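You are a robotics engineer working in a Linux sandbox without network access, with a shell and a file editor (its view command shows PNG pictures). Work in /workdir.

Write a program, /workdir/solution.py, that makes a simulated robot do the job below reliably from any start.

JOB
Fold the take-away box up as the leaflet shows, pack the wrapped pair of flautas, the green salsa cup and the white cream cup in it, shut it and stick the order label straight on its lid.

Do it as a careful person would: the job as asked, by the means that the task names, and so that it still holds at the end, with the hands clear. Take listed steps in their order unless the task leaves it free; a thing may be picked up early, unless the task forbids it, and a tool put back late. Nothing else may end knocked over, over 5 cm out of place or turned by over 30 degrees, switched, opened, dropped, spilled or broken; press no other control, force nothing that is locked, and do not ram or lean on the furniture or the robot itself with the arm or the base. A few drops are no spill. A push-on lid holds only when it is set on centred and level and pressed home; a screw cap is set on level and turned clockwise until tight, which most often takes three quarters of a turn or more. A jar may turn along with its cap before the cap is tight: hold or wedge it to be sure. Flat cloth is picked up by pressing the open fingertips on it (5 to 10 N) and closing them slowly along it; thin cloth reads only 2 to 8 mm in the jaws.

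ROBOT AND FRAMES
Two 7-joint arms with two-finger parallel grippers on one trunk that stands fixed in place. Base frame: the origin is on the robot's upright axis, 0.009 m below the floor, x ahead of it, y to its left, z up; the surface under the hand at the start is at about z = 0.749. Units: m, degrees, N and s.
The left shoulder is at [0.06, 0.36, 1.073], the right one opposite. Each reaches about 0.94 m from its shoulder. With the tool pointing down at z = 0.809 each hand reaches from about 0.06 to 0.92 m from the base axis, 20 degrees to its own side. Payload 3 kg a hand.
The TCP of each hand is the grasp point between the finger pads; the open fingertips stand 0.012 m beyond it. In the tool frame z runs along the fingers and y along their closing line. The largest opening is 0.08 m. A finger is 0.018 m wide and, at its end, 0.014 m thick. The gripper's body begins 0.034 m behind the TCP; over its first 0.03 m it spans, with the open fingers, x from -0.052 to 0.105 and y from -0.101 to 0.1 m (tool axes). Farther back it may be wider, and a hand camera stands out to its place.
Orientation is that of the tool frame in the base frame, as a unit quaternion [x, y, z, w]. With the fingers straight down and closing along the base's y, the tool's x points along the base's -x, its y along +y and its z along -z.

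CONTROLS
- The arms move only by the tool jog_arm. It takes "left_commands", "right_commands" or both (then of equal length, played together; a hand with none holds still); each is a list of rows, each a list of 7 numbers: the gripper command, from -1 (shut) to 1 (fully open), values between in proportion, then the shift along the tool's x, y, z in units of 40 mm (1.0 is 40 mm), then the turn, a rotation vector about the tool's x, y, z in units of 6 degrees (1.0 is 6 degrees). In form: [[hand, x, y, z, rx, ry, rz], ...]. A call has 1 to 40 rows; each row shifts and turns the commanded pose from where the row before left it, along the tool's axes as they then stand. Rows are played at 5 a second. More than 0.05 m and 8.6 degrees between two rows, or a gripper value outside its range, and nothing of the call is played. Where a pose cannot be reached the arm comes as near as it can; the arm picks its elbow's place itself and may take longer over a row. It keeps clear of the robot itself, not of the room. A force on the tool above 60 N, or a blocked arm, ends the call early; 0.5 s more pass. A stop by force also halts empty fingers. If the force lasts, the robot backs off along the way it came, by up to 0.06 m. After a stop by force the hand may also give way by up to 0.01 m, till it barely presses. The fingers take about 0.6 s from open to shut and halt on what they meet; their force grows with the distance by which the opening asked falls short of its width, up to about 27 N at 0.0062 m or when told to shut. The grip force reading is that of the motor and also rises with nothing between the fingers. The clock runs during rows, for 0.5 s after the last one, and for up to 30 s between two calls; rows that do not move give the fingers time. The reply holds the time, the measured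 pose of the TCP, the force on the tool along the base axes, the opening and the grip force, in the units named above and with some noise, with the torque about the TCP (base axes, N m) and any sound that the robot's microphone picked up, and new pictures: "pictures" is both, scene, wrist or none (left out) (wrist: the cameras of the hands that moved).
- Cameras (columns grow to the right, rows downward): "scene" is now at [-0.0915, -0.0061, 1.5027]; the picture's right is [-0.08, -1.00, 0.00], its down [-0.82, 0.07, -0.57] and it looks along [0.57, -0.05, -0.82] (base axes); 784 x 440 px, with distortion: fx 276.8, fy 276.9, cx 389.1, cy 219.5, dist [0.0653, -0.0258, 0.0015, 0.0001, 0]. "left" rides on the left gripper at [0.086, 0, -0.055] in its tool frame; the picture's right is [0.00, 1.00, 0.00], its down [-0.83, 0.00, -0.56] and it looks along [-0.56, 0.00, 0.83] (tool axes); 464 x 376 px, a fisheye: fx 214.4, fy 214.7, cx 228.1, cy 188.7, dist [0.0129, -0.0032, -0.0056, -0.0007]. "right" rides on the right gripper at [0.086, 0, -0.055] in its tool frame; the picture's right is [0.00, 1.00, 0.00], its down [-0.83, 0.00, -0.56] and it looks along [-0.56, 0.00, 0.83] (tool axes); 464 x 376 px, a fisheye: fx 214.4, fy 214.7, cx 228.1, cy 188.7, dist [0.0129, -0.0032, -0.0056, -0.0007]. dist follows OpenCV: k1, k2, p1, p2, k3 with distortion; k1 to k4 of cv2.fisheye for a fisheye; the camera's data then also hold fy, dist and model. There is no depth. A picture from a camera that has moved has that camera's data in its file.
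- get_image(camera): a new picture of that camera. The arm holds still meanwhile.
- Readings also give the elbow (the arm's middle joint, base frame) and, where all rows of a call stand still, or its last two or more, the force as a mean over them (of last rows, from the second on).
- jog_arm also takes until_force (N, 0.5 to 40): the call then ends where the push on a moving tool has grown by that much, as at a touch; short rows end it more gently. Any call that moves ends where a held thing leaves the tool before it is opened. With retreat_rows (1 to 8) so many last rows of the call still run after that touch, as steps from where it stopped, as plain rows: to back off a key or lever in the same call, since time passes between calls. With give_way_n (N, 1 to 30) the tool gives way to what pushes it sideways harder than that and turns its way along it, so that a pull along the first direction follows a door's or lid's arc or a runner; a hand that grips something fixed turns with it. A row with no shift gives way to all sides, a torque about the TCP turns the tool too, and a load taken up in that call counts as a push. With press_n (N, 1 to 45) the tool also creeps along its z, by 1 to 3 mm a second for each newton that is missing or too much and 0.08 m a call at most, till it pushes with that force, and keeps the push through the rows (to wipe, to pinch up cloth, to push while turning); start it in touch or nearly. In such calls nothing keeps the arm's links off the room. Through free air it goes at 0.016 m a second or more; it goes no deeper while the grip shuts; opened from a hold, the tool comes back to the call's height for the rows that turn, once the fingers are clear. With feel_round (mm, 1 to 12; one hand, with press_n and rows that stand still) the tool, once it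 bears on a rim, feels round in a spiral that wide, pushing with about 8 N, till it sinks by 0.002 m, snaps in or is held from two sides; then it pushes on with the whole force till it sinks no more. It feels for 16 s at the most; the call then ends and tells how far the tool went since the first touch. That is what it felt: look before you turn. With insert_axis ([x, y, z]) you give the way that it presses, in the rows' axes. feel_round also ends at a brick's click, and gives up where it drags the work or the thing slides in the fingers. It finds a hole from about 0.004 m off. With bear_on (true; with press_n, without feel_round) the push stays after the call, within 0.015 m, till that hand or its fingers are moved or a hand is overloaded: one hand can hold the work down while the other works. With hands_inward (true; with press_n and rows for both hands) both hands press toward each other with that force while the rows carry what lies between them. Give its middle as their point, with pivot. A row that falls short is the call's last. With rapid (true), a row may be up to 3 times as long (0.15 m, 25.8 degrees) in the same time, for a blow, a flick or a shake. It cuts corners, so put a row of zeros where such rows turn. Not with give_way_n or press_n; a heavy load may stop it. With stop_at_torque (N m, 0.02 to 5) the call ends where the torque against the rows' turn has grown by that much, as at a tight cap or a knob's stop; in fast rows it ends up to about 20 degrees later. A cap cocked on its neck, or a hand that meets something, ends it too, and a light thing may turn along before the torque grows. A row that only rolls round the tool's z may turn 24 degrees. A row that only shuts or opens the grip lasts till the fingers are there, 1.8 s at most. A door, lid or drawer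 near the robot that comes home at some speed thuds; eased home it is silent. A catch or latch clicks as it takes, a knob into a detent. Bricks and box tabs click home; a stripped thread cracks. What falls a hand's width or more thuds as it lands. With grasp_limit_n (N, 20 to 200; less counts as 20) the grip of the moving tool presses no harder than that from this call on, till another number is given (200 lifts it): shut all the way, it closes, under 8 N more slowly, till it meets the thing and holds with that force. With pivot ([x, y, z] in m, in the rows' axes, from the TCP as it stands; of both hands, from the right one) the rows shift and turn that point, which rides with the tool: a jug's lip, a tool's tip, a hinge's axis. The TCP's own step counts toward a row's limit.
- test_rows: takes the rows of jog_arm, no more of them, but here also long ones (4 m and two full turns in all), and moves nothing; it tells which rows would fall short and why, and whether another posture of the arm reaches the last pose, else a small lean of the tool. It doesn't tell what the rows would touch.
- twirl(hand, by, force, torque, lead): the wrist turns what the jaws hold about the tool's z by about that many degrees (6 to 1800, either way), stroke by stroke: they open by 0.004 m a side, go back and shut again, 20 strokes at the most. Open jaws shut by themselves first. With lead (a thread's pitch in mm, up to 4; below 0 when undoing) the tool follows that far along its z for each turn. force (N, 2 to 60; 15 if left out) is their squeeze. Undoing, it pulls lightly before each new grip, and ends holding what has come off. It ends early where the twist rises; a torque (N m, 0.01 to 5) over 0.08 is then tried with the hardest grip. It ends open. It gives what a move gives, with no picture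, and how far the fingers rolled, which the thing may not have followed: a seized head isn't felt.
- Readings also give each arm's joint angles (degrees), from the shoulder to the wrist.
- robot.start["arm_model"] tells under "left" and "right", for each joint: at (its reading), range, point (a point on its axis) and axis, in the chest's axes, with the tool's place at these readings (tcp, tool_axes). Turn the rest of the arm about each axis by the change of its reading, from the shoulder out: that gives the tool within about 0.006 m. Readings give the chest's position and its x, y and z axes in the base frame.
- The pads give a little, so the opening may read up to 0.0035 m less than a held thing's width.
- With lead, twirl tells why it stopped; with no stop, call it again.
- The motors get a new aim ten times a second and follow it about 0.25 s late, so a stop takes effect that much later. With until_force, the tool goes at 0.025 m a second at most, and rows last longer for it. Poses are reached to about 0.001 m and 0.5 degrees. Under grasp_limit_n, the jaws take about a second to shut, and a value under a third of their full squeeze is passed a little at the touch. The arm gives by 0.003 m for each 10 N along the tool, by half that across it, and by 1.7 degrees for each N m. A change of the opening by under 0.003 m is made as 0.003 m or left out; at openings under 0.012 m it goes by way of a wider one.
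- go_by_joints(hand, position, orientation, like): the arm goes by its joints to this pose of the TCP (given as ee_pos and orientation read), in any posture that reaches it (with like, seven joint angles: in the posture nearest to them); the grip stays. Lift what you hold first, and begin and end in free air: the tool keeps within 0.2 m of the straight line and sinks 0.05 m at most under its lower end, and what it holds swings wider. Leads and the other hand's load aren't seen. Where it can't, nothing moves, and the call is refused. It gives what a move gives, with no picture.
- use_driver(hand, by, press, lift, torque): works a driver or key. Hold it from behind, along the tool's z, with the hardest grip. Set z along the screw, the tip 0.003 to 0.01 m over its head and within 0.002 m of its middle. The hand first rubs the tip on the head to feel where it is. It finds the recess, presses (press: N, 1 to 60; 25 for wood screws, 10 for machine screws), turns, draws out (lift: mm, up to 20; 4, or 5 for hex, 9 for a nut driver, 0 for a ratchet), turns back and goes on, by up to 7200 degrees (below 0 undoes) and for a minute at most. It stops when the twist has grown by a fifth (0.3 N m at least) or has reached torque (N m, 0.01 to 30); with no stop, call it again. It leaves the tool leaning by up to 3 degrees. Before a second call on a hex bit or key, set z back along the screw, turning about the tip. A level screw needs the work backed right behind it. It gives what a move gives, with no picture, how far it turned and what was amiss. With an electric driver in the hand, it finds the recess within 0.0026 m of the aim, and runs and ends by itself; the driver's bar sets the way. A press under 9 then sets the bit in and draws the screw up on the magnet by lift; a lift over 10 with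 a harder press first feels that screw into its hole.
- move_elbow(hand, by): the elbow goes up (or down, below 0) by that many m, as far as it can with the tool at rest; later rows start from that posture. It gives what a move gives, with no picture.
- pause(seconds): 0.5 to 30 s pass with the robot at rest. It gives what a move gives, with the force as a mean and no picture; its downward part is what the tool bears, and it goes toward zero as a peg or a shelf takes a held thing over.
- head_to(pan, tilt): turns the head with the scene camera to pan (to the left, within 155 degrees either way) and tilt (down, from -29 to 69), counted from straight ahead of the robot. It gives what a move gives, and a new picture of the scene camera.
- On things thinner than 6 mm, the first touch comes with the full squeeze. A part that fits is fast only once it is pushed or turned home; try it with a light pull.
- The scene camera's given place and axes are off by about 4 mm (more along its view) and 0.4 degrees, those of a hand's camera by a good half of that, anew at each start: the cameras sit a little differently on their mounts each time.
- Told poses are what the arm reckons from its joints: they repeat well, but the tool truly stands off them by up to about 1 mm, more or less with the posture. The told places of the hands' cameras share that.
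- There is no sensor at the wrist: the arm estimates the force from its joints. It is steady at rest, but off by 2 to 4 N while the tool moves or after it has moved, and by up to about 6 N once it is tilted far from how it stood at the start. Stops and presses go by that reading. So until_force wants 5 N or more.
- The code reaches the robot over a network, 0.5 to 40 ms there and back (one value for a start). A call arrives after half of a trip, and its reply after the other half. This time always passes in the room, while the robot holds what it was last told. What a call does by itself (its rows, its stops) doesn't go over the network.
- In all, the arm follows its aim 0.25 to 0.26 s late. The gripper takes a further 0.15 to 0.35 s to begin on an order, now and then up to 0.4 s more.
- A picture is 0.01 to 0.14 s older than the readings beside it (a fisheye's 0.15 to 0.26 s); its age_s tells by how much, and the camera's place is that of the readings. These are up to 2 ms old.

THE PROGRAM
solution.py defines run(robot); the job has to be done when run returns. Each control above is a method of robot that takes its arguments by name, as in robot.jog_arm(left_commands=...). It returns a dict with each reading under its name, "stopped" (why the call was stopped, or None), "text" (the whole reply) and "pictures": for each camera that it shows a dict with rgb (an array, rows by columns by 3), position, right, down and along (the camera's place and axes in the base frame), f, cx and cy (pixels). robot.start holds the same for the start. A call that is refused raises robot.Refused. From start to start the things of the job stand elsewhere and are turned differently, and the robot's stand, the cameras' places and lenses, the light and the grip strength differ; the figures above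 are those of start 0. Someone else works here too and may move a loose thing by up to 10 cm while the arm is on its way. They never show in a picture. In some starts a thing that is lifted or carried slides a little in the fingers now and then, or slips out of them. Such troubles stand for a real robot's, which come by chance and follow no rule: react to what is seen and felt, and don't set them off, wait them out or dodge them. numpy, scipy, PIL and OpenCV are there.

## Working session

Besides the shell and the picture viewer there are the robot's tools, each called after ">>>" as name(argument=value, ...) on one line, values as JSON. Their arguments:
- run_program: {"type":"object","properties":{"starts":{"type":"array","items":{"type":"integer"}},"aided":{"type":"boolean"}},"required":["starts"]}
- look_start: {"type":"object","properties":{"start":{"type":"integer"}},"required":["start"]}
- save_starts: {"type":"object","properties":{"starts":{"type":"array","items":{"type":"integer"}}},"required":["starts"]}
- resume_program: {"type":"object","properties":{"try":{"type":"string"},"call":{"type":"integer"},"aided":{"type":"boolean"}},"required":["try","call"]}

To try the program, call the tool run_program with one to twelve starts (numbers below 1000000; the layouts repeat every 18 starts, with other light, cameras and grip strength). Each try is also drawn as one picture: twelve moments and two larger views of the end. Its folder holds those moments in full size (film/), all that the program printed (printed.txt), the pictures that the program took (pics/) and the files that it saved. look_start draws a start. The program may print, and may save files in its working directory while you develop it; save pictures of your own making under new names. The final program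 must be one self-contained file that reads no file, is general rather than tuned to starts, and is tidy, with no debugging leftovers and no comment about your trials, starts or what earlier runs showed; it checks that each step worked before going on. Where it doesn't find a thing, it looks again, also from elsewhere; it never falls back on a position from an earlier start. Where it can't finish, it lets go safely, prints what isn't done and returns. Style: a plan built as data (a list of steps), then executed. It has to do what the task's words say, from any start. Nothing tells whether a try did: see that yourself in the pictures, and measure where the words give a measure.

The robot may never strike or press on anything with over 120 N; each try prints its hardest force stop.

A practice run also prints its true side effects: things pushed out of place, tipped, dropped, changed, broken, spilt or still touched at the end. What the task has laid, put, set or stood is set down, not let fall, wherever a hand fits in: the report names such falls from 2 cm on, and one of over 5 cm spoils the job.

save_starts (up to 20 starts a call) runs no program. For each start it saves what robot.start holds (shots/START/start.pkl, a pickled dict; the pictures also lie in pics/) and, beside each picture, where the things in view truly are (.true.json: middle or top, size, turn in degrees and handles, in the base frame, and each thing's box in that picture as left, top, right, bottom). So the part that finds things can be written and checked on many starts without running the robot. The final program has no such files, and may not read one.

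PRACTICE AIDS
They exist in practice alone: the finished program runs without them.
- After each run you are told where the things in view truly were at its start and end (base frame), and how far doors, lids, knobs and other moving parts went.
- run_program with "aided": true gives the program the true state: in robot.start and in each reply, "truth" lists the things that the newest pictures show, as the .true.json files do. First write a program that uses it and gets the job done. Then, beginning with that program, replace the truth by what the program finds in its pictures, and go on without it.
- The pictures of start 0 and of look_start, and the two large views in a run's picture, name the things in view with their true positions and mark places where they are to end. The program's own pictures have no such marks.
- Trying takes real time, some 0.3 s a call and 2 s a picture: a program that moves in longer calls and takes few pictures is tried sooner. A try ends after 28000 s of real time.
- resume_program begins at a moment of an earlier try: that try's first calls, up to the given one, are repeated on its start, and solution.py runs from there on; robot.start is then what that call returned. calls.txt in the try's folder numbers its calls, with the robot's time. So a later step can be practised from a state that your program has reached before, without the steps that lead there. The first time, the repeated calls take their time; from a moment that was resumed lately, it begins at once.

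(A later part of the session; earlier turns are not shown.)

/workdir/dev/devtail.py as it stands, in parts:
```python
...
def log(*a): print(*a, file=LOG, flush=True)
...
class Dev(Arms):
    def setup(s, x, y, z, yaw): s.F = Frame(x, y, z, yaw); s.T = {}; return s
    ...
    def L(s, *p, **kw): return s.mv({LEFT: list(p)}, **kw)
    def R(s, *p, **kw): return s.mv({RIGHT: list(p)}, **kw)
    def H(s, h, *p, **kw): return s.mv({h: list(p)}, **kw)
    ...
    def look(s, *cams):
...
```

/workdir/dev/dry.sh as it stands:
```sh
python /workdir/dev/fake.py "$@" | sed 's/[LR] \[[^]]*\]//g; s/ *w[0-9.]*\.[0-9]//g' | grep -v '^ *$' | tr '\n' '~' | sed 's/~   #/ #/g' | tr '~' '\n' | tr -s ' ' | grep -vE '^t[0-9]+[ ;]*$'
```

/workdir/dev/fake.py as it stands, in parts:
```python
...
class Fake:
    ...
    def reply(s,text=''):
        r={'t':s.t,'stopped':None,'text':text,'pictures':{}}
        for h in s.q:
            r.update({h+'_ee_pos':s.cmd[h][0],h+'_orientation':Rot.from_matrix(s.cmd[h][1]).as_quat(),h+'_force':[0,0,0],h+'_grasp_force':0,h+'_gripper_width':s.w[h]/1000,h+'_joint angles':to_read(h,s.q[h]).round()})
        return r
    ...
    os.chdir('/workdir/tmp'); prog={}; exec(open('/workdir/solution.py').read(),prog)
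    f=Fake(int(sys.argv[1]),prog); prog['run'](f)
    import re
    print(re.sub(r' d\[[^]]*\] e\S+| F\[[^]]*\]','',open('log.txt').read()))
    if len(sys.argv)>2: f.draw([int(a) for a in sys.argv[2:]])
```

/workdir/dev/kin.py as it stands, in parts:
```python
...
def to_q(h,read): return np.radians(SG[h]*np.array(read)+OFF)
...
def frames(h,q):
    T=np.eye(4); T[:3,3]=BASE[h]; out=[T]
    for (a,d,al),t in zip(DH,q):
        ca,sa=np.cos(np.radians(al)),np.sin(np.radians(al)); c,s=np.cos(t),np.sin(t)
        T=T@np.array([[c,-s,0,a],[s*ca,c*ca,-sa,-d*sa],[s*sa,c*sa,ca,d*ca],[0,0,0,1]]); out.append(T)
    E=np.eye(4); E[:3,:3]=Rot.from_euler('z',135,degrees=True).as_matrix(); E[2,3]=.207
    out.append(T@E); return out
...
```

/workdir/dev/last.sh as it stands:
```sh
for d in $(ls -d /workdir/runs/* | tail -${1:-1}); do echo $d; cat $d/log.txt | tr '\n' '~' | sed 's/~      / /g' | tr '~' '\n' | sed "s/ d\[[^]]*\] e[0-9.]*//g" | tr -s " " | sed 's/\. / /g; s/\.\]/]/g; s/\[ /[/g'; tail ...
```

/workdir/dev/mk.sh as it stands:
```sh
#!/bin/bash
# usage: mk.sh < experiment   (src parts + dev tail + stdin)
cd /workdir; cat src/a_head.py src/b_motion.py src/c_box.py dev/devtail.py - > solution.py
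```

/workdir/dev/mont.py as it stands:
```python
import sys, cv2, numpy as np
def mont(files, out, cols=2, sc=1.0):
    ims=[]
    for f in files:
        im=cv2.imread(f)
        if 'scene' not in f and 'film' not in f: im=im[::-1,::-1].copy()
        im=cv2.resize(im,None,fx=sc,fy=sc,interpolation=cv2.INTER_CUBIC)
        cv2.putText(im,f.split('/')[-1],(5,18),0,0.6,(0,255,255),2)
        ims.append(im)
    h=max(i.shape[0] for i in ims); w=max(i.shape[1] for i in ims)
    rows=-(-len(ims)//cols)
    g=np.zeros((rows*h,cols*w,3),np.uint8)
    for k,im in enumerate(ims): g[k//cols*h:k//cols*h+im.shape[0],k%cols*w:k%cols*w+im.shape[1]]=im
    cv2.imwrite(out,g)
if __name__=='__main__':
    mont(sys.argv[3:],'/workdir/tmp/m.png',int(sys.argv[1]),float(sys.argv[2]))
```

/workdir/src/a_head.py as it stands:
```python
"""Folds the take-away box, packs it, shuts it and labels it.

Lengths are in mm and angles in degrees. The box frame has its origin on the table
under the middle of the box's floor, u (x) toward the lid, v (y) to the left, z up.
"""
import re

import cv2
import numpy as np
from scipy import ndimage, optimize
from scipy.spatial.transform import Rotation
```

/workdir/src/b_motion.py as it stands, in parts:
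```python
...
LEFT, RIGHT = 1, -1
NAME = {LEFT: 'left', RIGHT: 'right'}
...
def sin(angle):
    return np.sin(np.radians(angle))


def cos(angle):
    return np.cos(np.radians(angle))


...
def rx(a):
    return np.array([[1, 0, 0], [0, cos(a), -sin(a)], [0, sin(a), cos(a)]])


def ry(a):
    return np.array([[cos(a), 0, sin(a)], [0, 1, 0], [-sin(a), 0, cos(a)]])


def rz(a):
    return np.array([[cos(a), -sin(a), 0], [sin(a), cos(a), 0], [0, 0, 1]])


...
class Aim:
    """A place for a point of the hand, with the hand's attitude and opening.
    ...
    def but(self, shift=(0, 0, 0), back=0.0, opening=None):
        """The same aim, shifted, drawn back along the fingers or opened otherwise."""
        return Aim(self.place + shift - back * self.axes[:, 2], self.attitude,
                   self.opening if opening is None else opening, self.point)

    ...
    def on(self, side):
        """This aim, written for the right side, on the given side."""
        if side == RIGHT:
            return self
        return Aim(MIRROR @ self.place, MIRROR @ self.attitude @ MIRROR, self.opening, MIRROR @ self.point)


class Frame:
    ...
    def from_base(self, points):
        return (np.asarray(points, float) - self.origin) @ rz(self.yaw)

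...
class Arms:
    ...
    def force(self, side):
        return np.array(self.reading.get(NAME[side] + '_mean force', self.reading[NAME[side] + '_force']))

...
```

>>> resume_program(try="049_start14", call=180, aided=true)

```text
start 14: the program ran to its end; ended at 259 s after 46 calls; force stops 0; side effects: none; picture: runs/050_start14/film.png
truly, at the start (base frame, m): take-away box middle [0.506, -0.002, 0.741], turned -96.0 degrees; wrapped pair of flautas middle [0.502, 0.328, 0.76], turned -78.0 degrees; take-away box inside top [0.509, -0.003, 0.743], turned -96.0 degrees; green salsa cup middle [0.4, 0.346, 0.76], turned -78.0 degrees; white cream cup middle [0.415, 0.272, 0.76], turned -78.0 degrees; order label middle [0.583, -0.401, 0.815], turned -75.0 degrees; take-away box right wall top middle [0.487, -0.166, 0.741], turned to 0.0 degrees (shut 90.0, open 0.0); take-away box right outer wall middle [0.491, -0.131, 0.741], turned to 0.0 degrees (shut 90.0, open 0.0); take-away box right inner wall middle [0.483, -0.2, 0.741], turned to 0.0 degrees (shut 90.0, open 0.0); take-away box left inner wall middle [0.528, 0.196, 0.741], turned to 0.0 degrees (shut 90.0, open 0.0); pink prep board middle [0.447, 0.317, 0.743], turned -78.0 degrees; take-away box right back ear middle [0.583, -0.134, 0.741], turned to 0.0 degrees (shut 90.0, open 0.0); take-away box left wall top middle [0.524, 0.162, 0.741], turned to 0.0 degrees (shut 90.0, open 0.0); take-away box left outer wall middle [0.52, 0.127, 0.741], turned to 0.0 degrees (shut 90.0, open 0.0); take-away box right front ear middle [0.401, -0.113, 0.741], turned to -0.0 degrees (shut 90.0, open 0.0); take-away box left front ear middle [0.428, 0.13, 0.741], turned to -0.0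 degrees (shut 90.0, open 0.0)
truly, at the end (base frame, m): take-away box middle [0.447, -0.038, 0.741], turned -89.0 degrees; wrapped pair of flautas middle [0.499, 0.32, 0.76], turned -77.0 degrees; take-away box inside top [0.451, -0.038, 0.743], turned -89.0 degrees; green salsa cup middle [0.4, 0.346, 0.76], turned -78.0 degrees; white cream cup middle [0.416, 0.272, 0.76], turned -78.0 degrees; order label middle [0.583, -0.401, 0.815], turned -75.0 degrees; take-away box lid middle [0.512, -0.037, 0.864], turned to -1.2 degrees (shut 90.0, open 0.0); take-away box left wall top middle [0.445, 0.057, 0.805], turned to 82.6 degrees (shut 90.0, open 0.0); take-away box left lid wing middle [0.51, 0.074, 0.865], turned to -1.3 degrees (shut 90.0, open 0.0); take-away box tuck flap middle [0.515, -0.037, 0.952], turned to 1.2 degrees (shut 90.0, open 0.0); take-away box left inner wall middle [0.445, 0.054, 0.774], turned to 96.7 degrees (shut 90.0, open 0.0); take-away box left outer wall middle [0.445, 0.061, 0.773], turned to 89.6 degrees (shut 90.0, open 0.0); take-away box front wall middle [0.385, -0.039, 0.772], turned to 89.3 degrees (shut 90.0, open 0.0); take-away box back wall middle [0.509, -0.037, 0.773], turned to 89.0 degrees (shut 90.0, open 0.0); take-away box right lid wing middle [0.514, -0.147, 0.865], turned to 0.0 degrees (shut 90.0, open 0.0); take-away box right wall top middle [0.449, -0.133, 0.805], turned to 79.7 degrees (shut 90.0, open 0.0)
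truly, parts that move: take-away box right wall top turns from 90 (shut) to 0 (open) degrees: 0 at the start, 0 to 80.7 on the way, 79.7 at the end; take-away box right outer wall turns from 90 (shut) to 0 (open) degrees: 0 at the start, 0 to 90.3 on the way, 89.6 at the end; take-away box right inner wall turns from 90 (shut) to 0 (open) degrees: 0 at the start, 0 to 100.6 on the way, 99.5 at the end; take-away box left inner wall turns from 90 (shut) to 0 (open) degrees: 0 at the start, 0 to 108.5 on the way, 96.7 at the end; take-away box right back ear turns from 90 (shut) to 0 (open) degrees: 0 at the start, 0 to 89.8 on the way, 89.6 at the end; take-away box left wall top turns from 90 (shut) to 0 (open) degrees: 0 at the start, 0 to 99.6 on the way, 82.6 at the end; take-away box left outer wall turns from 90 (shut) to 0 (open) degrees: 0 at the start, 0 to 90.4 on the way, 89.6 at the end; take-away box right front ear turns from 90 (shut) to 0 (open) degrees: -0 at the start, -0 to 89.8 on the way, 89.5 at the end
```

```bash
cd /workdir && dev/last.sh
```

```text
/workdir/runs/050_start14
t206 L [-40 130 170] w0.0 F[1.6 1 -1.1] 
t208 R [-20 -95 100] w30.4 F[-1.2 -0.9 1.5] 
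t209 R [-20 -95 29] w30.4 F[-0.5 1.1 0.4] 
t211 R [-20 -95 29] w9.2 F[-0.5 1 0.3] 
t215 L [20 70 172] w0.0 F[-2 2.2 3.5] 
t218 L [66 70 172] w0.0 F[-1.5 2 3.3] box [1 0 1] y0 t0 BW*90 FW=89 L=-2 LWT=83 RBE=90 RFE=90 RIW=100 ROW=90 RWT=80
t219 L [75 70 172] w0.0 F[-3 1.9 3.9] box [0 0 1] y0 t0 BW*89 FW=89 L=-6 RBE=90 RFE=90 RIW=100 ROW=90 RWT=80
t221 L [82 70 172] w0.0 F[-1.2 2.5 4.6] box [0 0 1] y0 t0 BW*88 FW=89 L=-8 RBE=90 RFE=90 RIW=100 ROW=90 RWT=80
t222 L [88 70 172] w0.0 F[-2.8 1.5 3.9] box [1 0 1] y0 t0 BW=88 FW=89 L=-10 RBE=90 RFE=90 RIW=100 ROW=90 RWT=80
t224 L [94 70 172] w0.0 F[-2.7 0.8 3.7] box [1 0 1] y0 t0 BW=87 FW=89 L=-12 RBE=90 RFE=90 RIW=100 ROW=90 RWT=80
t226 L [20 70 172] w0.0 F[-0.3 1.7 2.2] box [0 0 1] y0 t0 BW=89 FW=89 LWT=83 RFE=90 RIW=100 ROW=90 RWT=80
t227 R [-20 -95 29] w30.4 F[-0.3 0.2 0.5] 
t230 R [-30 -220 150] w36.3 F[-0.7 -0.1 -0.2] 
t233 L [41.6 411 104 ] w71.5 F[1.1 -0.2 0.5] box [0 0 1] y0 t0 BW*89 FW=89 RFE=90 RIW=100 ROW=90 RWT=80
t235 L [41.6 411 14 ] w72.2 F[-2.6 -4 46.1] box [0 0 1] y0 t0 BW*89 FW=89 RFE=90 RIW=100 ROW=90 RWT=80
t242 L [41.6 411 14 ] w24.9 F[-2.4 -0.5 47.6] box [0 0 1] y0 t0 BW*89 FW=89 RFE=90 RIW=100 ROW=90 RWT=80
16.0
t243 L [41.6 411 134 ] w3.5 F[0.6 0.2 0.2] box [0 0 1] y0 t0 BW*89 FW=89 RFE=90 RIW=100 ROW=90 RWT=80 flautas [48 359 20] yaw -77.0 tilt 0
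t246 L [-6.8 43.6 137.1] w0.0 F[-0.9 1.1 2.1] box [0 0 1] y0 t0 BW=89 FW=89 LBE=90 LIW=97 LOW=90 LWT=83 RWT=80 flautas [48 359 20] yaw -77.0 tilt 0
t249 L [-4.8 43.6 92.1] w0.0 F[-1.6 0.6 1.4] box [0 0 1] y0 t0 BW=89 FW=89 LIW=97 LOW=90 LWT=83 RIW=100 RWT=80 flautas [48 359 20] yaw -77.0 tilt 0
t250 L [-2.8 43.6 72.1] w0.0 F[-0.8 0.8 1.4] box [0 0 1] y0 t0 BW=89 FW=89 LIW=97 LOW=90 LWT=83 RIW=100 ROW=90 RWT=80 flautas [48 359 20] yaw -77.0 tilt 0
t251 L [1.2 43.6 64.1] w0.0 F[-1.5 1.2 1 ] box [0 0 1] y0 t0 BW=89 FW=89 LIW=97 LOW=90 LWT=83 RIW=100 ROW=90 RWT=80 flautas [48 359 20] yaw -77.0 tilt 0
t253 L [5.2 43.6 58.1] w0.0 F[-2.1 0.2 0.8] box [0 0 1] y0 t0 BW=89 FW=89 LIW=97 LOW=90 LWT=83 RIW=100 ROW=90 RWT=80 flautas [48 359 20] yaw -77.0 tilt 0
t255 L [5.2 43.6 58.1] w53.5 F[-2.1 1 1 ] box [-1 0 1] y0 t0 BW=89 FW=89 LIW=97 LOW=90 LWT=83 RIW=100 ROW=90 RWT=80 flautas [48 359 20] yaw -77.0 tilt 0
t257 L [-2.8 43.6 72.1] w61.6 F[-1.9 1.1 1.3] box [-4 1 1] y1 t0 BW=89 FW=89 LIW=97 LOW=90 LWT=83 RIW=100 ROW=90 RWT=80 flautas [48 359 20] yaw -77.0 tilt 0
t258 L [-6.8 43.6 137.1] w61.6 F[-0.2 0.5 1.3] box [-4 1 1] y1 t0 BW=89 FW=89 LIW=97 LOW=90 LWT=83 RWT=80 flautas [48 359 20] yaw -77.0 tilt 0
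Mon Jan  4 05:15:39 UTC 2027
```

```bash
cd /workdir && ls runs/050_start14/pics/*.png | tr '\n' ' ' | sed 's#runs/050_start14/pics/##g'; f=($(ls runs/050_start14/pics/*_left.png)); python dev/mont.py 2 1.6 ${f[6]} ${f[7]} ${f[8]} ${f[9]}
```

```text
214_scene.png 222_left.png 224_left.png 226_left.png 228_left.png 230_left.png 232_left.png 237_left.png 239_left.png 241_left.png 244_left.png 246_left.png 247_right.png 249_right.png 251_right.png 253_right.png 255_right.png 257_right.png 260_right.png 262_left.png 263_right.png 264_scene.png 
```

View /workdir/tmp/m.png

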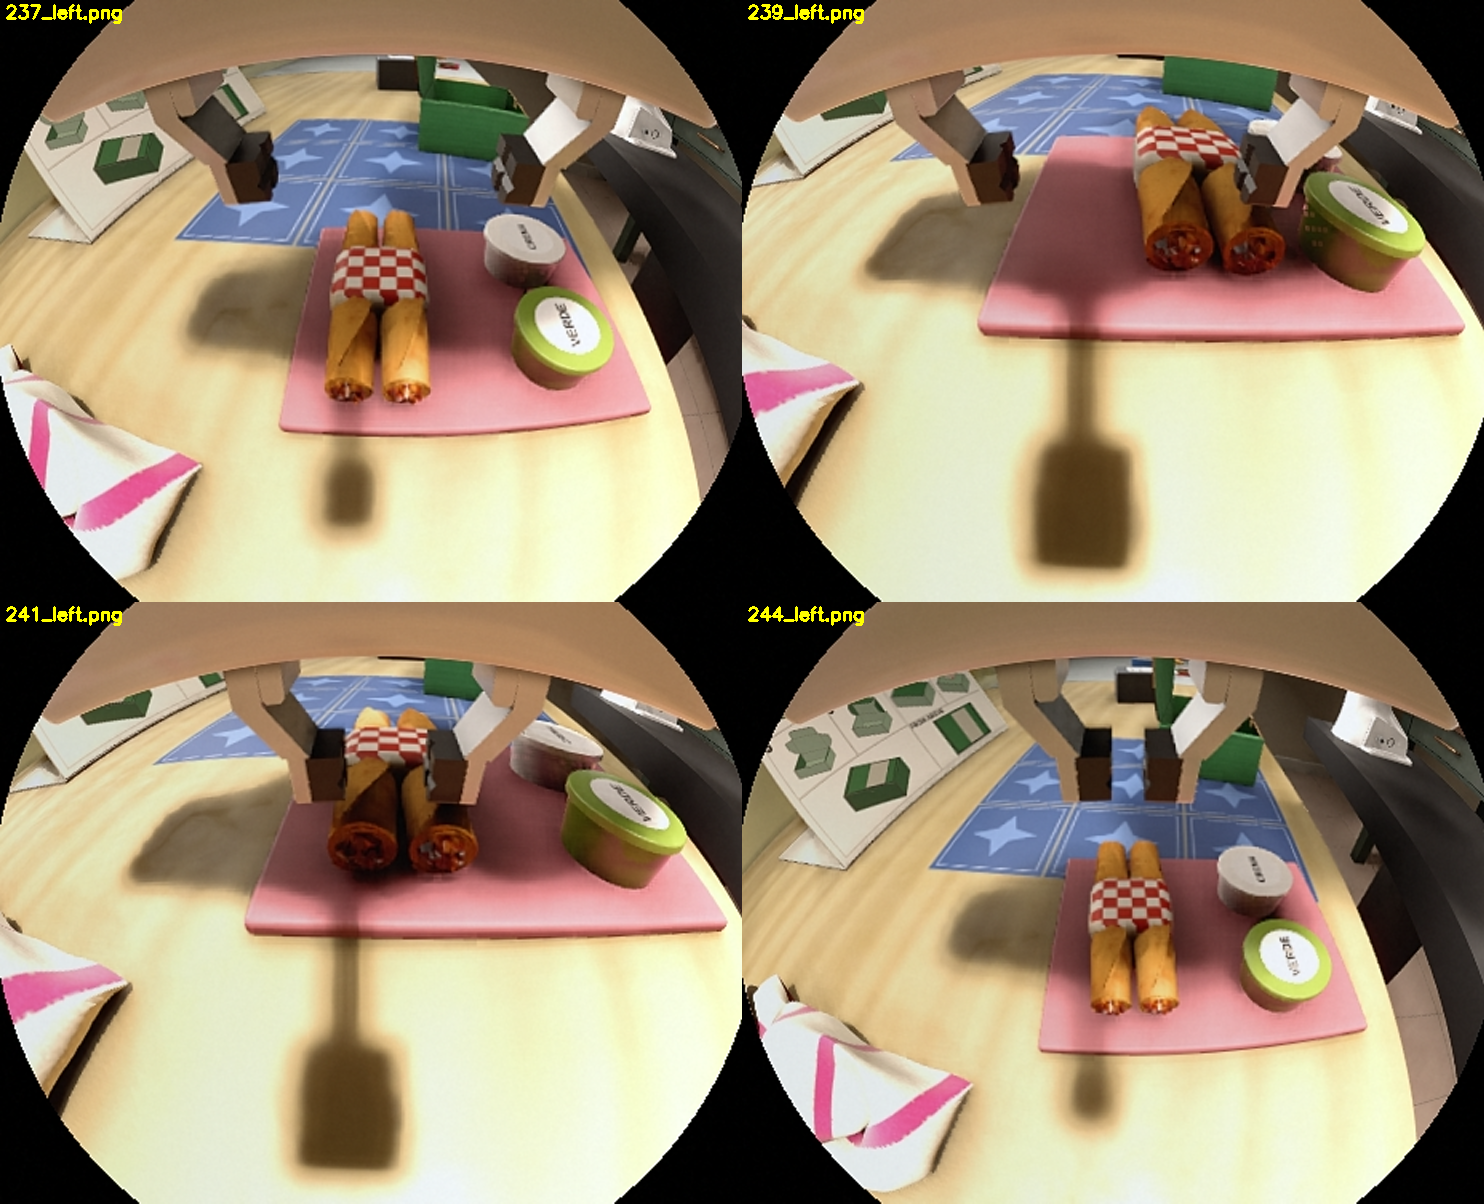

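```bash
cd /workdir && cat > tmp/lib3.py <<'E'
def where(B, *names):
    for n in names:
        t = [t for k, t in B.T.items() if n in k]
        if t: log('      ', n, B.F.from_base(1000 * np.array(t[0]['centre'])), 'yaw', t[0]['yaw'], 'tilt', t[0]['tilt'])
    return (B.F.from_base(1000 * np.array(t[0]['centre'])), t[0]['yaw'] - B.F.yaw) if t else None
E
cat > tmp/e51.py <<'E'
def main(robot):
    B = Dev(robot).setup(451, -39, 740, 0)
    g = lambda z, w, p=0, u=-20: Aim((u, -95, z), ry(p), w)
    B.L(Aim((-40, 130, 170), np.eye(3)), speed=100)
    B.R(g(100, 30)); B.R(g(29, 30), speed=60); B.R(g(29, 0), wait=3)
    p = lambda a, r=108: Aim((60 + r * sin(a), 70, 64 + r * cos(a)), ry(-50 + .7 * a), 0, (-9, 0, 0))
    B.L(p(-20), speed=120)
    for a in (12, 18, 24, 30, 38, 46, 55, 65, 75):
        B.L(p(a), speed=30, wait=2); B.look('left')
        if np.linalg.norm(B.force(LEFT)) > 13: break
    B.L(p(a), wait=10)
    B.L(p(a / 2), p(-5), speed=60); B.look('left', 'scene')
E
cat tmp/lib.py tmp/lib3.py tmp/e51.py | dev/mk.sh
```

```text
(no output)
```

>>> resume_program(try="049_start14", call=180, aided=true)

```text
start 14: the program ran to its end; ended at 237 s after 27 calls; force stops 0; side effects: order box right side is still touched; order box right inner is still touched; picture: runs/051_start14/film.png
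truly, at the start (base frame, m): take-away box middle [0.506, -0.002, 0.741], turned -96.0 degrees; wrapped pair of flautas middle [0.502, 0.328, 0.76], turned -78.0 degrees; take-away box inside top [0.509, -0.003, 0.743], turned -96.0 degrees; green salsa cup middle [0.4, 0.346, 0.76], turned -78.0 degrees; white cream cup middle [0.415, 0.272, 0.76], turned -78.0 degrees; order label middle [0.583, -0.401, 0.815], turned -75.0 degrees; take-away box right wall top middle [0.487, -0.166, 0.741], turned to 0.0 degrees (shut 90.0, open 0.0); take-away box right outer wall middle [0.491, -0.131, 0.741], turned to 0.0 degrees (shut 90.0, open 0.0); take-away box right inner wall middle [0.483, -0.2, 0.741], turned to 0.0 degrees (shut 90.0, open 0.0); take-away box left inner wall middle [0.528, 0.196, 0.741], turned to 0.0 degrees (shut 90.0, open 0.0); pink prep board middle [0.447, 0.317, 0.743], turned -78.0 degrees; take-away box right back ear middle [0.583, -0.134, 0.741], turned to 0.0 degrees (shut 90.0, open 0.0); take-away box left wall top middle [0.524, 0.162, 0.741], turned to 0.0 degrees (shut 90.0, open 0.0); take-away box left outer wall middle [0.52, 0.127, 0.741], turned to 0.0 degrees (shut 90.0, open 0.0); take-away box right front ear middle [0.401, -0.113, 0.741], turned to -0.0 degrees (shut 90.0, open 0.0); take-away box left front ear middle [0.428, 0.13, 0.741], turned to -0.0 degrees (shut 90.0, open 0.0)
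truly, at the end (base frame, m): take-away box middle [0.451, -0.039, 0.741], turned -90.0 degrees; wrapped pair of flautas middle [0.502, 0.328, 0.76], turned -78.0 degrees; take-away box inside top [0.455, -0.039, 0.743], turned -90.0 degrees; order label middle [0.583, -0.401, 0.815], turned -75.0 degrees; take-away box right front ear middle [0.417, -0.134, 0.772], turned to 89.6 degrees (shut 90.0, open 0.0); take-away box right inner wall middle [0.451, -0.131, 0.774], turned to 100.6 degrees (shut 90.0, open 0.0); take-away box right outer wall middle [0.451, -0.138, 0.773], turned to 89.8 degrees (shut 90.0, open 0.0); take-away box right wall top middle [0.451, -0.134, 0.805], turned to 79.8 degrees (shut 90.0, open 0.0); take-away box left lid wing middle [0.555, 0.071, 0.849], turned to -1.3 degrees (shut 90.0, open 0.0); take-away box front wall middle [0.389, -0.039, 0.773], turned to 89.4 degrees (shut 90.0, open 0.0); take-away box left wall top middle [0.451, 0.056, 0.805], turned to 82.6 degrees (shut 90.0, open 0.0); take-away box lid middle [0.554, -0.039, 0.849], turned to -40.2 degrees (shut 90.0, open 0.0); take-away box back wall middle [0.513, -0.039, 0.773], turned to 88.8 degrees (shut 90.0, open 0.0); take-away box right lid wing middle [0.555, -0.149, 0.85], turned to 0.0 degrees (shut 90.0, open 0.0); take-away box left inner wall middle [0.451, 0.052, 0.774], turned to 96.7 degrees (shut 90.0, open 0.0); take-away box tuck flap middle [0.612, -0.039, 0.915], turned to 1.1 degrees (shut 90.0, open 0.0)
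truly, parts that move: take-away box right wall top turns from 90 (shut) to 0 (open) degrees: 0 at the start, 0 to 79.9 on the way, 79.8 at the end; take-away box right outer wall turns from 90 (shut) to 0 (open) degrees: 0 at the start, 0 to 90 on the way, 89.8 at the end; take-away box right inner wall turns from 90 (shut) to 0 (open) degrees: 0 at the start, 0 to 100.6 on the way, 100.6 at the end; take-away box left inner wall turns from 90 (shut) to 0 (open) degrees: 0 at the start, 0 to 96.7 on the way, 96.7 at the end; take-away box right back ear turns from 90 (shut) to 0 (open) degrees: 0 at the start, 0 to 89.6 on the way, 89.6 at the end; take-away box left wall top turns from 90 (shut) to 0 (open) degrees: 0 at the start, 0 to 82.6 on the way, 82.6 at the end; take-away box left outer wall turns from 90 (shut) to 0 (open) degrees: 0 at the start, 0 to 89.6 on the way, 89.6 at the end; take-away box right front ear turns from 90 (shut) to 0 (open) degrees: -0 at the start, -0 to 89.6 on the way, 89.6 at the end
```

```bash
cd /workdir && dev/last.sh
```

```text
/workdir/runs/051_start14
t206 L [-40 130 170] w0.0 F[1.6 1 -1.1] 
t208 R [-20 -95 100] w30.4 F[-1.2 -0.9 1.5] 
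t209 R [-20 -95 29] w30.4 F[-0.5 1.1 0.4] 
t211 R [-20 -95 29] w9.2 F[-0.5 1 0.3] 
t215 L [23.1 70 165.5] w0.0 F[-1.4 2.1 4.1] 
t218 L [82.5 70 169.6] w0.0 F[-2.2 2.3 2.3] box [1 0 1] y0 t0 BW=88 FW=89 L=-8 RBE=90 RIW=100 ROW=90 RWT=80
t220 L [93.4 70 166.7] w0.0 F[-2.9 1.4 2 ] box [1 0 1] y0 t0 BW=87 FW=89 L=-12 RBE=90 RIW=100 ROW=90 RWT=80
t221 L [103.9 70 162.7] w0.0 F[-2.2 1.9 2.3] box [1 0 2] y-1 t0 BW=86 FW=89 L=-16 RBE=90 RIW=100 ROW=90 RWT=80
t222 L [114 70 157.5] w0.0 F[-3.9 0.1 1 ] box [2 0 2] y-1 t0 BW=85 FW=89 L=-21 RBE=90 RIW=100 ROW=90 RWT=80
t224 L [126.5 70 149.1] w0.0 F[-1.6 0.7 2.5] box [1 0 2] y-1 t0 BW=85 FW=89 L=-30 RBE=90 RIW=100 ROW=90 RWT=80
t225 L [137.7 70 139 ] w0.0 F[-0.7 0.4 3.5] box [1 0 1] y-1 t0 BW=85 FW=89 L=-38 RBE=90 RIW=100 ROW=90 RWT=80
t227 L [148.5 70 125.9] w0.0 F[-1.5 1.1 2.3] box [1 0 2] y0 t0 BW=86 FW=89 L=-48 LBE=90 RBE=90 RIW=100 ROW=90 RWT=80
t229 L [157.9 70 109.6] w0.0 F[-0.3 -0.1 2 ] box [1 0 1] y0 t0 BW=86 FW=89 L=-60 LBE=90 RBE=90 RIW=100 ROW=90 RWT=80
t230 L [164.3 70 92 ] w0.0 F[-0.7 -0.1 1.3] box [1 0 2] y0 t0 BW=86 FW=89 L=-71 LBE=90 RBE=90 RIW=100 ROW=90 RWT=80
t233 L [164.3 70 92 ] w0.0 F[-1.2 -0.1 1.1] 
t237 L [50.6 70 171.6] w0.0 F[-1.3 1.8 3.2] box [0 0 1] y0 t0 BW=89 FW=89 L=-40 LIW=97 LWT=83 RIW=101 ROW=90 RWT=80
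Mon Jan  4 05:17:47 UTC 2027
```

```bash
cd /workdir
cat >> tmp/lib3.py <<'E'
def clamp(w, z=30, u=-38, p=-20): return Aim((u, -95, z), ry(p), w)
def wing(B, h):
    M = lambda *a, **k: B.H(h, *[x.on(h) for x in a], **k)
    a = lambda u, v, z=106: Aim((u, v, z), rx(68) @ rz(90))
    M(a(40, -190, 140), a(88, -160), speed=200); M(a(86, -127), speed=80)
    for p in ((55, -123), (40, -109), (27, -90), (18, -75), (23, -61), (26, -57)):
        M(a(*p), speed=60); B.look(NAME[h])
    M(a(*p), wait=12); M(a(15, -80), a(15, -150, 115), speed=100); B.look(NAME[h])
def tuckgrip(lam, t, w=0, v=0, r=38, out=12):
    return Aim((62.5 - 119.5 * sin(lam) - r * sin(lam + t), v, 64.3 + 119.5 * cos(lam) + r * cos(lam + t)), ry(-lam - t) @ rx(out) @ rz(90), w)
E
cat > tmp/e52.py <<'E'
def main(robot):
    B = Dev(robot).setup(451, -39, 740, 0)
    B.L(clamp(30).on(LEFT).but((0, 0, 65)), speed=100); B.L(clamp(30).on(LEFT), speed=60); B.L(clamp(0).on(LEFT), wait=3)
    wing(B, RIGHT)
    B.L(clamp(30).on(LEFT), wait=3); B.L(clamp(30).on(LEFT).but((0, 0, 60)), clamp(0).on(LEFT).but((0, 100, 100)), speed=120)
    B.R(clamp(30).but((0, -70, 100)), clamp(30).but((0, 0, 60))); B.R(clamp(30), speed=60); B.R(clamp(0), wait=3)
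    wing(B, LEFT)
    G = lambda *a, **k: tuckgrip(*a, **k).on(LEFT)
    B.L(G(-1, 0, 50).but((0, 160, 50)), G(-1, 0, 50).but(back=50)); B.L(G(-1, 0, 50), speed=80); B.L(G(-1, 0), wait=4); B.look('left')
    for lam, t in ((-15, 15), (-30, 35), (-45, 55), (-60, 75), (-75, 95), (-90, 112), (-102, 125)):
        B.L(G(lam, t), speed=80); B.look('left')
    B.L(G(lam, t), wait=12)
    B.L(G(-88, 108), G(-74, 90), G(-60, 72), speed=80); B.L(G(-60, 72, 30), wait=3); B.L(G(-60, 72, 30).but(back=50), speed=100); B.look('left', 'right', 'scene')
E
cat tmp/lib.py tmp/lib3.py tmp/e52.py | dev/mk.sh; J=1 dev/dry.sh 14
```

```text
t3 [21, 11, 16, 146, -67, 16, 100]
t5 joint:2(l7) [54, 24, -19, 141, -79, 5, 117]
t6 joint:2(l7) [56, 24, -21, 141, -79, 4, 116]
t10 feeder:14(rcam) joint:3(l7) [7, 26, -9, 130, 82, 74, -155]
t11 joint:3(l7) [10, 26, -7, 131, 85, 71, -155]
t12 joint:3(l7) [10, 23, -7, 136, 86, 70, -158]
t13 joint:3(l7) [11, 22, -5, 139, 88, 69, -159]
t14 joint:3(l7) [12, 21, -4, 140, 91, 68, -159]
t15 joint:3(l7) [14, 20, -3, 142, 93, 66, -160]
t16 joint:3(l7) [14, 21, -2, 140, 95, 66, -159]
t16 joint:3(l7) [15, 21, -1, 140, 95, 65, -159]
t19 joint:3(l7) [14, 21, -1, 140, 95, 65, -159]
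t21 joint:3(l7) [7, 18, -8, 144, 84, 71, -160]
t22 joint:3(l7) [57, 24, -22, 141, -78, 4, 116]
t24 joint:10(l7) [42, -3, -19, 160, -62, 10, 84]
t28 joint:4(r4) [-80, -15, 121, 162, 5, -5, 38]
t30 [-106, -26, 146, 159, -1, -15, 45]
t31 [-106, -26, 146, 159, -1, -15, 46]
t35 joint:9(l4) [111, -87, -113, 136, -29, 21, -83]
t36 joint:12(l2) [116, -87, -113, 135, -30, 17, -81]
t37 [114, -85, -115, 140, -31, 13, -80]
t38 [116, -85, -116, 142, -32, 9, -79]
t39 food:15(lw5) [119, -84, -117, 143, -32, 5, -78]
t40 food:14(lw5) [122, -83, -117, 144, -32, 2, -77]
t41 food:13(lw5) [125, -83, -117, 142, -32, 1, -76]
t41 food:12(lw5) [126, -83, -117, 141, -32, 1, -76]
t44 food:12(lw5) [126, -83, -117, 141, -32, 1, -75]
t46 food:13(lw5) [106, -83, -116, 148, -34, 13, -80]
t49 [148, -29, -104, 117, -23, 51, -35]
t50 joint:9(l1) [155, -33, -111, 118, -29, 46, -32]
t52 joint:9(l1) [154, -33, -111, 118, -29, 46, -32]
t52 joint:7(l1) [157, -36, -114, 113, -32, 47, -32]
t53 joint:4(l1) [160, -37, -118, 112, -38, 43, -30]
t54 joint:2(l1) [162, -40, -121, 110, -48, 40, -26]
t55 joint:2(l1) [162, -46, -121, 109, -62, 38, -18]
t56 joint:2(l1) [162, -51, -122, 108, -77, 37, -9]
t57 joint:2(l1) [162, -57, -122, 107, -87, 38, -4]
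t58 joint:2(l1) [162, -61, -121, 107, -94, 39, -1]
t61 joint:3(l1) [159, -64, -118, 107, -97, 42, -1]
t63 joint:5(l1) [154, -62, -107, 106, -75, 53, -15]
t64 joint:10(l1) [154, -62, -107, 106, -75, 53, -15]
t65 joint:11(l1) [150, -59, -101, 109, -71, 56, -17]
```

```bash
cd /workdir && tail -2 runs/049_start14/joints.txt | cut -c1-400 && python - <<'E'
s=open('dev/fake.py').read()
s=s.replace("f=Fake(int(sys.argv[1]),prog); prog['run'](f)","""f=Fake(int(sys.argv[1]),prog)
    for d in os.environ.get('Q','').split():
        for l in open(glob.glob('/workdir/runs/%s*/joints.txt'%d)[0]):
            h='left' if l[0]=='1' else 'right'; f.q[h]=to_q(h,eval(l[l.rindex('['):])); T=frames(h,f.q[h])[8]; f.cmd[h]=(T[:3,3],T[:3,:3])
        f.start.update(f.reply())
    prog['run'](f)""")
open('dev/fake.py','w').write(s)
E
sed -i 's/u=-38, p=-20/u=-40, p=-6/' tmp/lib3.py; cat tmp/lib.py tmp/lib3.py tmp/e52.py | dev/mk.sh; Q=049 J=1 dev/dry.sh 14
```

```text
1 [np.float64(441.5959983680277), np.float64(55.57600040799306), np.float64(760.2004079930641)] [0.0, 0.9999915001083735, -0.0009999915001083733, 0.003999966000433493] [56.7, 26.6, -14.7, 137.3, 21.2, 17.6, 23.3]
1 [np.float64(440.8), np.float64(56.34799980800077), np.float64(840.3000959996159)] [0.0, 0.9999980000059999, 0.0019999960000120004, 0.0] [62.4, 13.9, -22.4, 139.8, 11.0, 27.9, 30.8]
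t1 [69, 11, -26, 147, 2, 18, 41]
t3 [61, 23, -16, 145, 11, 9, 35]
t4 [61, 23, -16, 145, 11, 9, 35]
t7 feeder:14(rcam) [14, 27, -16, 130, 84, 77, -156]
t9 [16, 27, -13, 131, 87, 74, -155]
t10 [16, 23, -13, 136, 88, 73, -158]
t10 [17, 22, -12, 139, 90, 71, -159]
t11 [19, 21, -10, 140, 92, 70, -159]
t12 [20, 20, -9, 142, 94, 68, -160]
t13 [21, 21, -8, 140, 96, 68, -159]
t14 [21, 21, -8, 140, 96, 67, -159]
t17 [20, 21, -7, 140, 96, 67, -159]
t19 [14, 18, -14, 144, 84, 73, -160]
t20 [61, 23, -16, 145, 11, 9, 36]
t22 [62, -4, -34, 158, -15, 21, 43]
t26 joint:11(r4) [16, 6, 15, 156, -19, 14, 49]
t27 [25, 18, 2, 152, -36, 6, 63]
t29 [25, 18, 2, 152, -36, 6, 63]
t32 [50, 35, -43, 130, 101, 86, -153]
t33 [52, 34, -40, 129, 103, 83, -152]
t34 [53, 31, -40, 135, 104, 81, -154]
t35 [55, 29, -39, 137, 105, 79, -155]
t36 [57, 28, -37, 138, 108, 77, -155]
t37 [58, 27, -36, 138, 109, 75, -155]
t38 [58, 28, -35, 137, 111, 74, -154]
t39 [58, 28, -35, 136, 111, 74, -154]
t42 [56, 27, -33, 136, 110, 73, -154]
t44 [50, 23, -39, 143, 100, 78, -158]
t46 [66, 10, -28, 117, 19, 50, -64]
t48 [64, 15, -26, 118, 24, 44, -67]
t49 [64, 15, -25, 118, 23, 44, -67]
t50 [61, 18, -25, 114, 25, 45, -69]
t51 [61, 21, -25, 113, 25, 39, -71]
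t52 [60, 25, -24, 113, 25, 32, -72]
t53 [59, 28, -23, 113, 27, 23, -74]
t54 [58, 32, -20, 114, 28, 14, -76]
t55 [55, 36, -17, 113, 30, 9, -78]
t55 [53, 39, -14, 113, 31, 4, -79]
t59 [52, 39, -14, 113, 28, 4, -77]
t60 [53, 28, -18, 111, 23, 27, -72]
t62 [53, 28, -18, 111, 23, 27, -72]
t63 [55, 21, -20, 114, 19, 31, -69]
```

>>> resume_program(try="049_start14", call=180, aided=true)

```text
start 14: the program ran to its end; ended at 273 s after 67 calls; force stops 0; side effects: order box right side is still touched; order box right inner is still touched; picture: runs/052_start14/film.png
truly, at the start (base frame, m): take-away box middle [0.506, -0.002, 0.741], turned -96.0 degrees; wrapped pair of flautas middle [0.502, 0.328, 0.76], turned -78.0 degrees; take-away box inside top [0.509, -0.003, 0.743], turned -96.0 degrees; green salsa cup middle [0.4, 0.346, 0.76], turned -78.0 degrees; white cream cup middle [0.415, 0.272, 0.76], turned -78.0 degrees; order label middle [0.583, -0.401, 0.815], turned -75.0 degrees; take-away box right wall top middle [0.487, -0.166, 0.741], turned to 0.0 degrees (shut 90.0, open 0.0); take-away box right outer wall middle [0.491, -0.131, 0.741], turned to 0.0 degrees (shut 90.0, open 0.0); take-away box right inner wall middle [0.483, -0.2, 0.741], turned to 0.0 degrees (shut 90.0, open 0.0); take-away box left inner wall middle [0.528, 0.196, 0.741], turned to 0.0 degrees (shut 90.0, open 0.0); pink prep board middle [0.447, 0.317, 0.743], turned -78.0 degrees; take-away box right back ear middle [0.583, -0.134, 0.741], turned to 0.0 degrees (shut 90.0, open 0.0); take-away box left wall top middle [0.524, 0.162, 0.741], turned to 0.0 degrees (shut 90.0, open 0.0); take-away box left outer wall middle [0.52, 0.127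, 0.741], turned to 0.0 degrees (shut 90.0, open 0.0); take-away box right front ear middle [0.401, -0.113, 0.741], turned to -0.0 degrees (shut 90.0, open 0.0); take-away box left front ear middle [0.428, 0.13, 0.741], turned to -0.0 degrees (shut 90.0, open 0.0)
truly, at the end (base frame, m): take-away box middle [0.451, -0.039, 0.741], turned -90.0 degrees; wrapped pair of flautas middle [0.502, 0.328, 0.76], turned -78.0 degrees; take-away box inside top [0.455, -0.039, 0.743], turned -90.0 degrees; green salsa cup middle [0.4, 0.346, 0.76], turned -78.0 degrees; white cream cup middle [0.415, 0.272, 0.76], turned -78.0 degrees; order label middle [0.583, -0.401, 0.815], turned -75.0 degrees; take-away box right front ear middle [0.417, -0.134, 0.772], turned to 89.6 degrees (shut 90.0, open 0.0); take-away box right inner wall middle [0.451, -0.131, 0.775], turned to 100.6 degrees (shut 90.0, open 0.0); take-away box right outer wall middle [0.451, -0.138, 0.773], turned to 89.8 degrees (shut 90.0, open 0.0); take-away box right wall top middle [0.451, -0.134, 0.805], turned to 79.8 degrees (shut 90.0, open 0.0); take-away box tuck flap middle [0.611, -0.039, 0.893], turned to 69.8 degrees (shut 90.0, open 0.0); take-away box front wall middle [0.389, -0.039, 0.772], turned to 89.5 degrees (shut 90.0, open 0.0); take-away box lid middle [0.564, -0.039, 0.835], turned to -59.4 degrees (shut 90.0, open 0.0); take-away box left lid wing middle [0.553, 0.051, 0.855], turned to 81.7 degrees (shut 90.0, open 0.0); take-away box back wall middle [0.513, -0.039, 0.773], turned to 89.9 degrees (shut 90.0, open 0.0); take-away box right lid wing middle [0.554, -0.129, 0.855], turned to 82.3 degrees (shut 90.0, open 0.0)
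truly, parts that move: take-away box right wall top turns from 90 (shut) to 0 (open) degrees: 0 at the start, 0 to 80.3 on the way, 79.8 at the end; take-away box right outer wall turns from 90 (shut) to 0 (open) degrees: 0 at the start, 0 to 90.3 on the way, 89.8 at the end; take-away box right inner wall turns from 90 (shut) to 0 (open) degrees: 0 at the start, 0 to 100.6 on the way, 100.6 at the end; take-away box left inner wall turns from 90 (shut) to 0 (open) degrees: 0 at the start, 0 to 97.3 on the way, 96.2 at the end; take-away box right back ear turns from 90 (shut) to 0 (open) degrees: 0 at the start, 0 to 0 on the way, 0 at the end; take-away box left wall top turns from 90 (shut) to 0 (open) degrees: 0 at the start, 0 to 83.4 on the way, 83.1 at the end; take-away box left outer wall turns from 90 (shut) to 0 (open) degrees: 0 at the start, 0 to 90.4 on the way, 89.6 at the end; take-away box right front ear turns from 90 (shut) to 0 (open) degrees: -0 at the start, -0 to 89.6 on the way, 89.6 at the end
```

```bash
cd /workdir && dev/last.sh | sed -E 's/ (FW|[LR](BE|FE|IW|OW|WT))=[0-9]+//g'
```

```text
/workdir/runs/052_start14
t206 L [-40 95 95] w29.5 F[0.2 0.9 -0.5] 
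t208 L [-40 95 30] w29.5 F[-0.3 0.6 -0.5] 
t210 L [-40 95 30] w9.5 F[-0.4 0.1 -0.7] 
t214 R [88 -160 106] w0.0 F[0.1 -1.9 0.1] 
t215 R [86 -127 106] w0.0 F[0.3 -2.3 0 ] 
t216 R [55 -123 106] w0.0 F[2.1 -3.5 1.5] box [-2 1 2] y0 t1 RLW=16
t217 R [40 -109 106] w0.0 F[1.9 -4.4 -0.9] box [-1 1 3] y0 t1 BW*91 L=5 RLW=52
t218 R [27 -90 106] w0.0 F[2.1 -3.5 -0.5] box [-1 1 3] y0 t1 BW*92 L=4 RLW=88
t219 R [18 -75 106] w0.0 F[0.5 -5.1 0.4] box [0 1 3] y0 t1 BW*92 L=4 RLW=115
t220 R [23 -61 106] w0.0 F[-1.1 -5.7 0.2] box [1 2 3] y1 t1 BW*91 RLW=139
t220 R [26 -57 106] w0.0 F[-0.2 -5 0.2] box [1 1 3] y1 t1 BW*91 RLW=146
t224 R [26 -57 106] w0.0 F[-0.2 -4.7 -0.1] 
t225 R [15 -150 115] w0.0 F[-0.6 -0.8 -0.6] box [0 1 1] y0 t0 RLW=82
t227 L [-40 95 30] w30.4 F[0.8 0.7 -0.1] 
t229 L [-40 195 130] w0.0 F[0.1 0.1 -0.7] 
t233 R [-40 -95 90] w29.9 F[-0.2 0.1 -0.4] 
t234 R [-40 -95 30] w29.9 F[-2.1 -0.4 1.7] 
t236 R [-40 -95 30] w9.2 F[-1.8 -0.9 1.5] 
t240 L [88 160 106] w0.0 F[5.6 0.5 4.2] 
t241 L [86 127 106] w0.0 F[5.6 1.4 3.6] 
t242 L [55 123 106] w0.0 F[8.7 1.7 5.5] box [-2 -1 2] y1 t0 BW=91 L=4 LLW=19 RLW=82
t243 L [40 109 106] w0.0 F[5.8 3.7 3.5] box [0 -1 3] y0 t1 BW=91 L=4 LLW=52 RLW=83
t244 L [27 90 106] w0.0 F[6.6 2.1 3.2] box [-1 0 3] y0 t1 BW=91 L=3 LLW=88 RLW=83
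t245 L [18 75 106] w0.0 F[5.6 3.6 3.4] box [0 -1 3] y0 t1 BW=91 L=3 LLW=114 RLW=82
t246 L [23 61 106] w0.0 F[5.9 3.2 3.7] box [1 -2 2] y0 t1 BW=91 LLW=138 RLW=82
t247 L [26 57 106] w0.0 F[5.2 2 4.3] box [1 -1 2] y0 t1 BW=91 LLW=145 RLW=82
t250 L [26 57 106] w0.0 F[5 2.1 4.1] 
t252 L [15 150 115] w0.0 F[5.2 1.4 3.7] box [0 -1 1] y0 t0 BW=90 LLW=82 RLW=82
t254 L [66.1 10.4 270.7] w50.6 F[1.4 1.5 0.3] 
t256 L [65.2 0 221.8] w50.6 F[0.6 0.7 0.3] 
t258 L [65.2 0 221.8] w2.9 F[0.3 0.6 0.3] box [0 0 1] y0 t0 BW=90 L=-2 LLW=82 RLW=82
t259 L [93.4 0 217.7] w2.9 F[-1 -0.6 3.5] box [0 -1 1] y0 t0 BW=87 L=-10 LLW=82 RLW=82 TF=12
t260 L [118.9 0 205.6] w2.9 F[-0.2 -1.9 7.7] box [0 0 1] y0 t0 BW=86 L=-23 LLW=82 RLW=82 TF=30
t260 L [140.4 0 186.2] w2.9 F[1.8 0.1 7.5] box [0 0 1] y0 t0 BW=86 L=-39 LLW=82 RLW=82 TF=52
t262 L [156.2 0 160.8] w2.9 F[1.4 1.1 5.1] box [0 0 1] y0 t0 BW=87 L=-55 LLW=82 RLW=82 TF=73
t262 L [164.9 0 130.9] w2.9 F[0.8 1.4 6 ] box [-1 0 1] y0 t0 BW=87 L=-72 LLW=82 RLW=82 TF=94
t264 L [167.8 0 99.5] w2.9 F[1.6 1.6 4.5] box [0 0 1] y0 t0 BW=88 L=-87 LLW=82 RLW=82 TF=111
t265 L [164.5 0 74.4] w2.9 F[3.7 2 3.5] box [0 -1 1] y0 t0 BW=88 L=-100 LLW=82 RLW=82 TF=124
t268 L [164.5 0 74.4] w2.9 F[3.3 1.9 3.3] 
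t270 L [158.1 0 161.2] w2.9 F[0.4 0.7 1.9] 
t271 L [158.1 0 161.2] w29.7 F[0.8 0.8 2.1] 
t272 L [147.9 10.4 209.1] w29.7 F[0.8 1 0 ] box [0 0 1] y0 t0 BW=90 L=-59 LLW=82 RLW=82 TF=70
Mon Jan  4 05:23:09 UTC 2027
```

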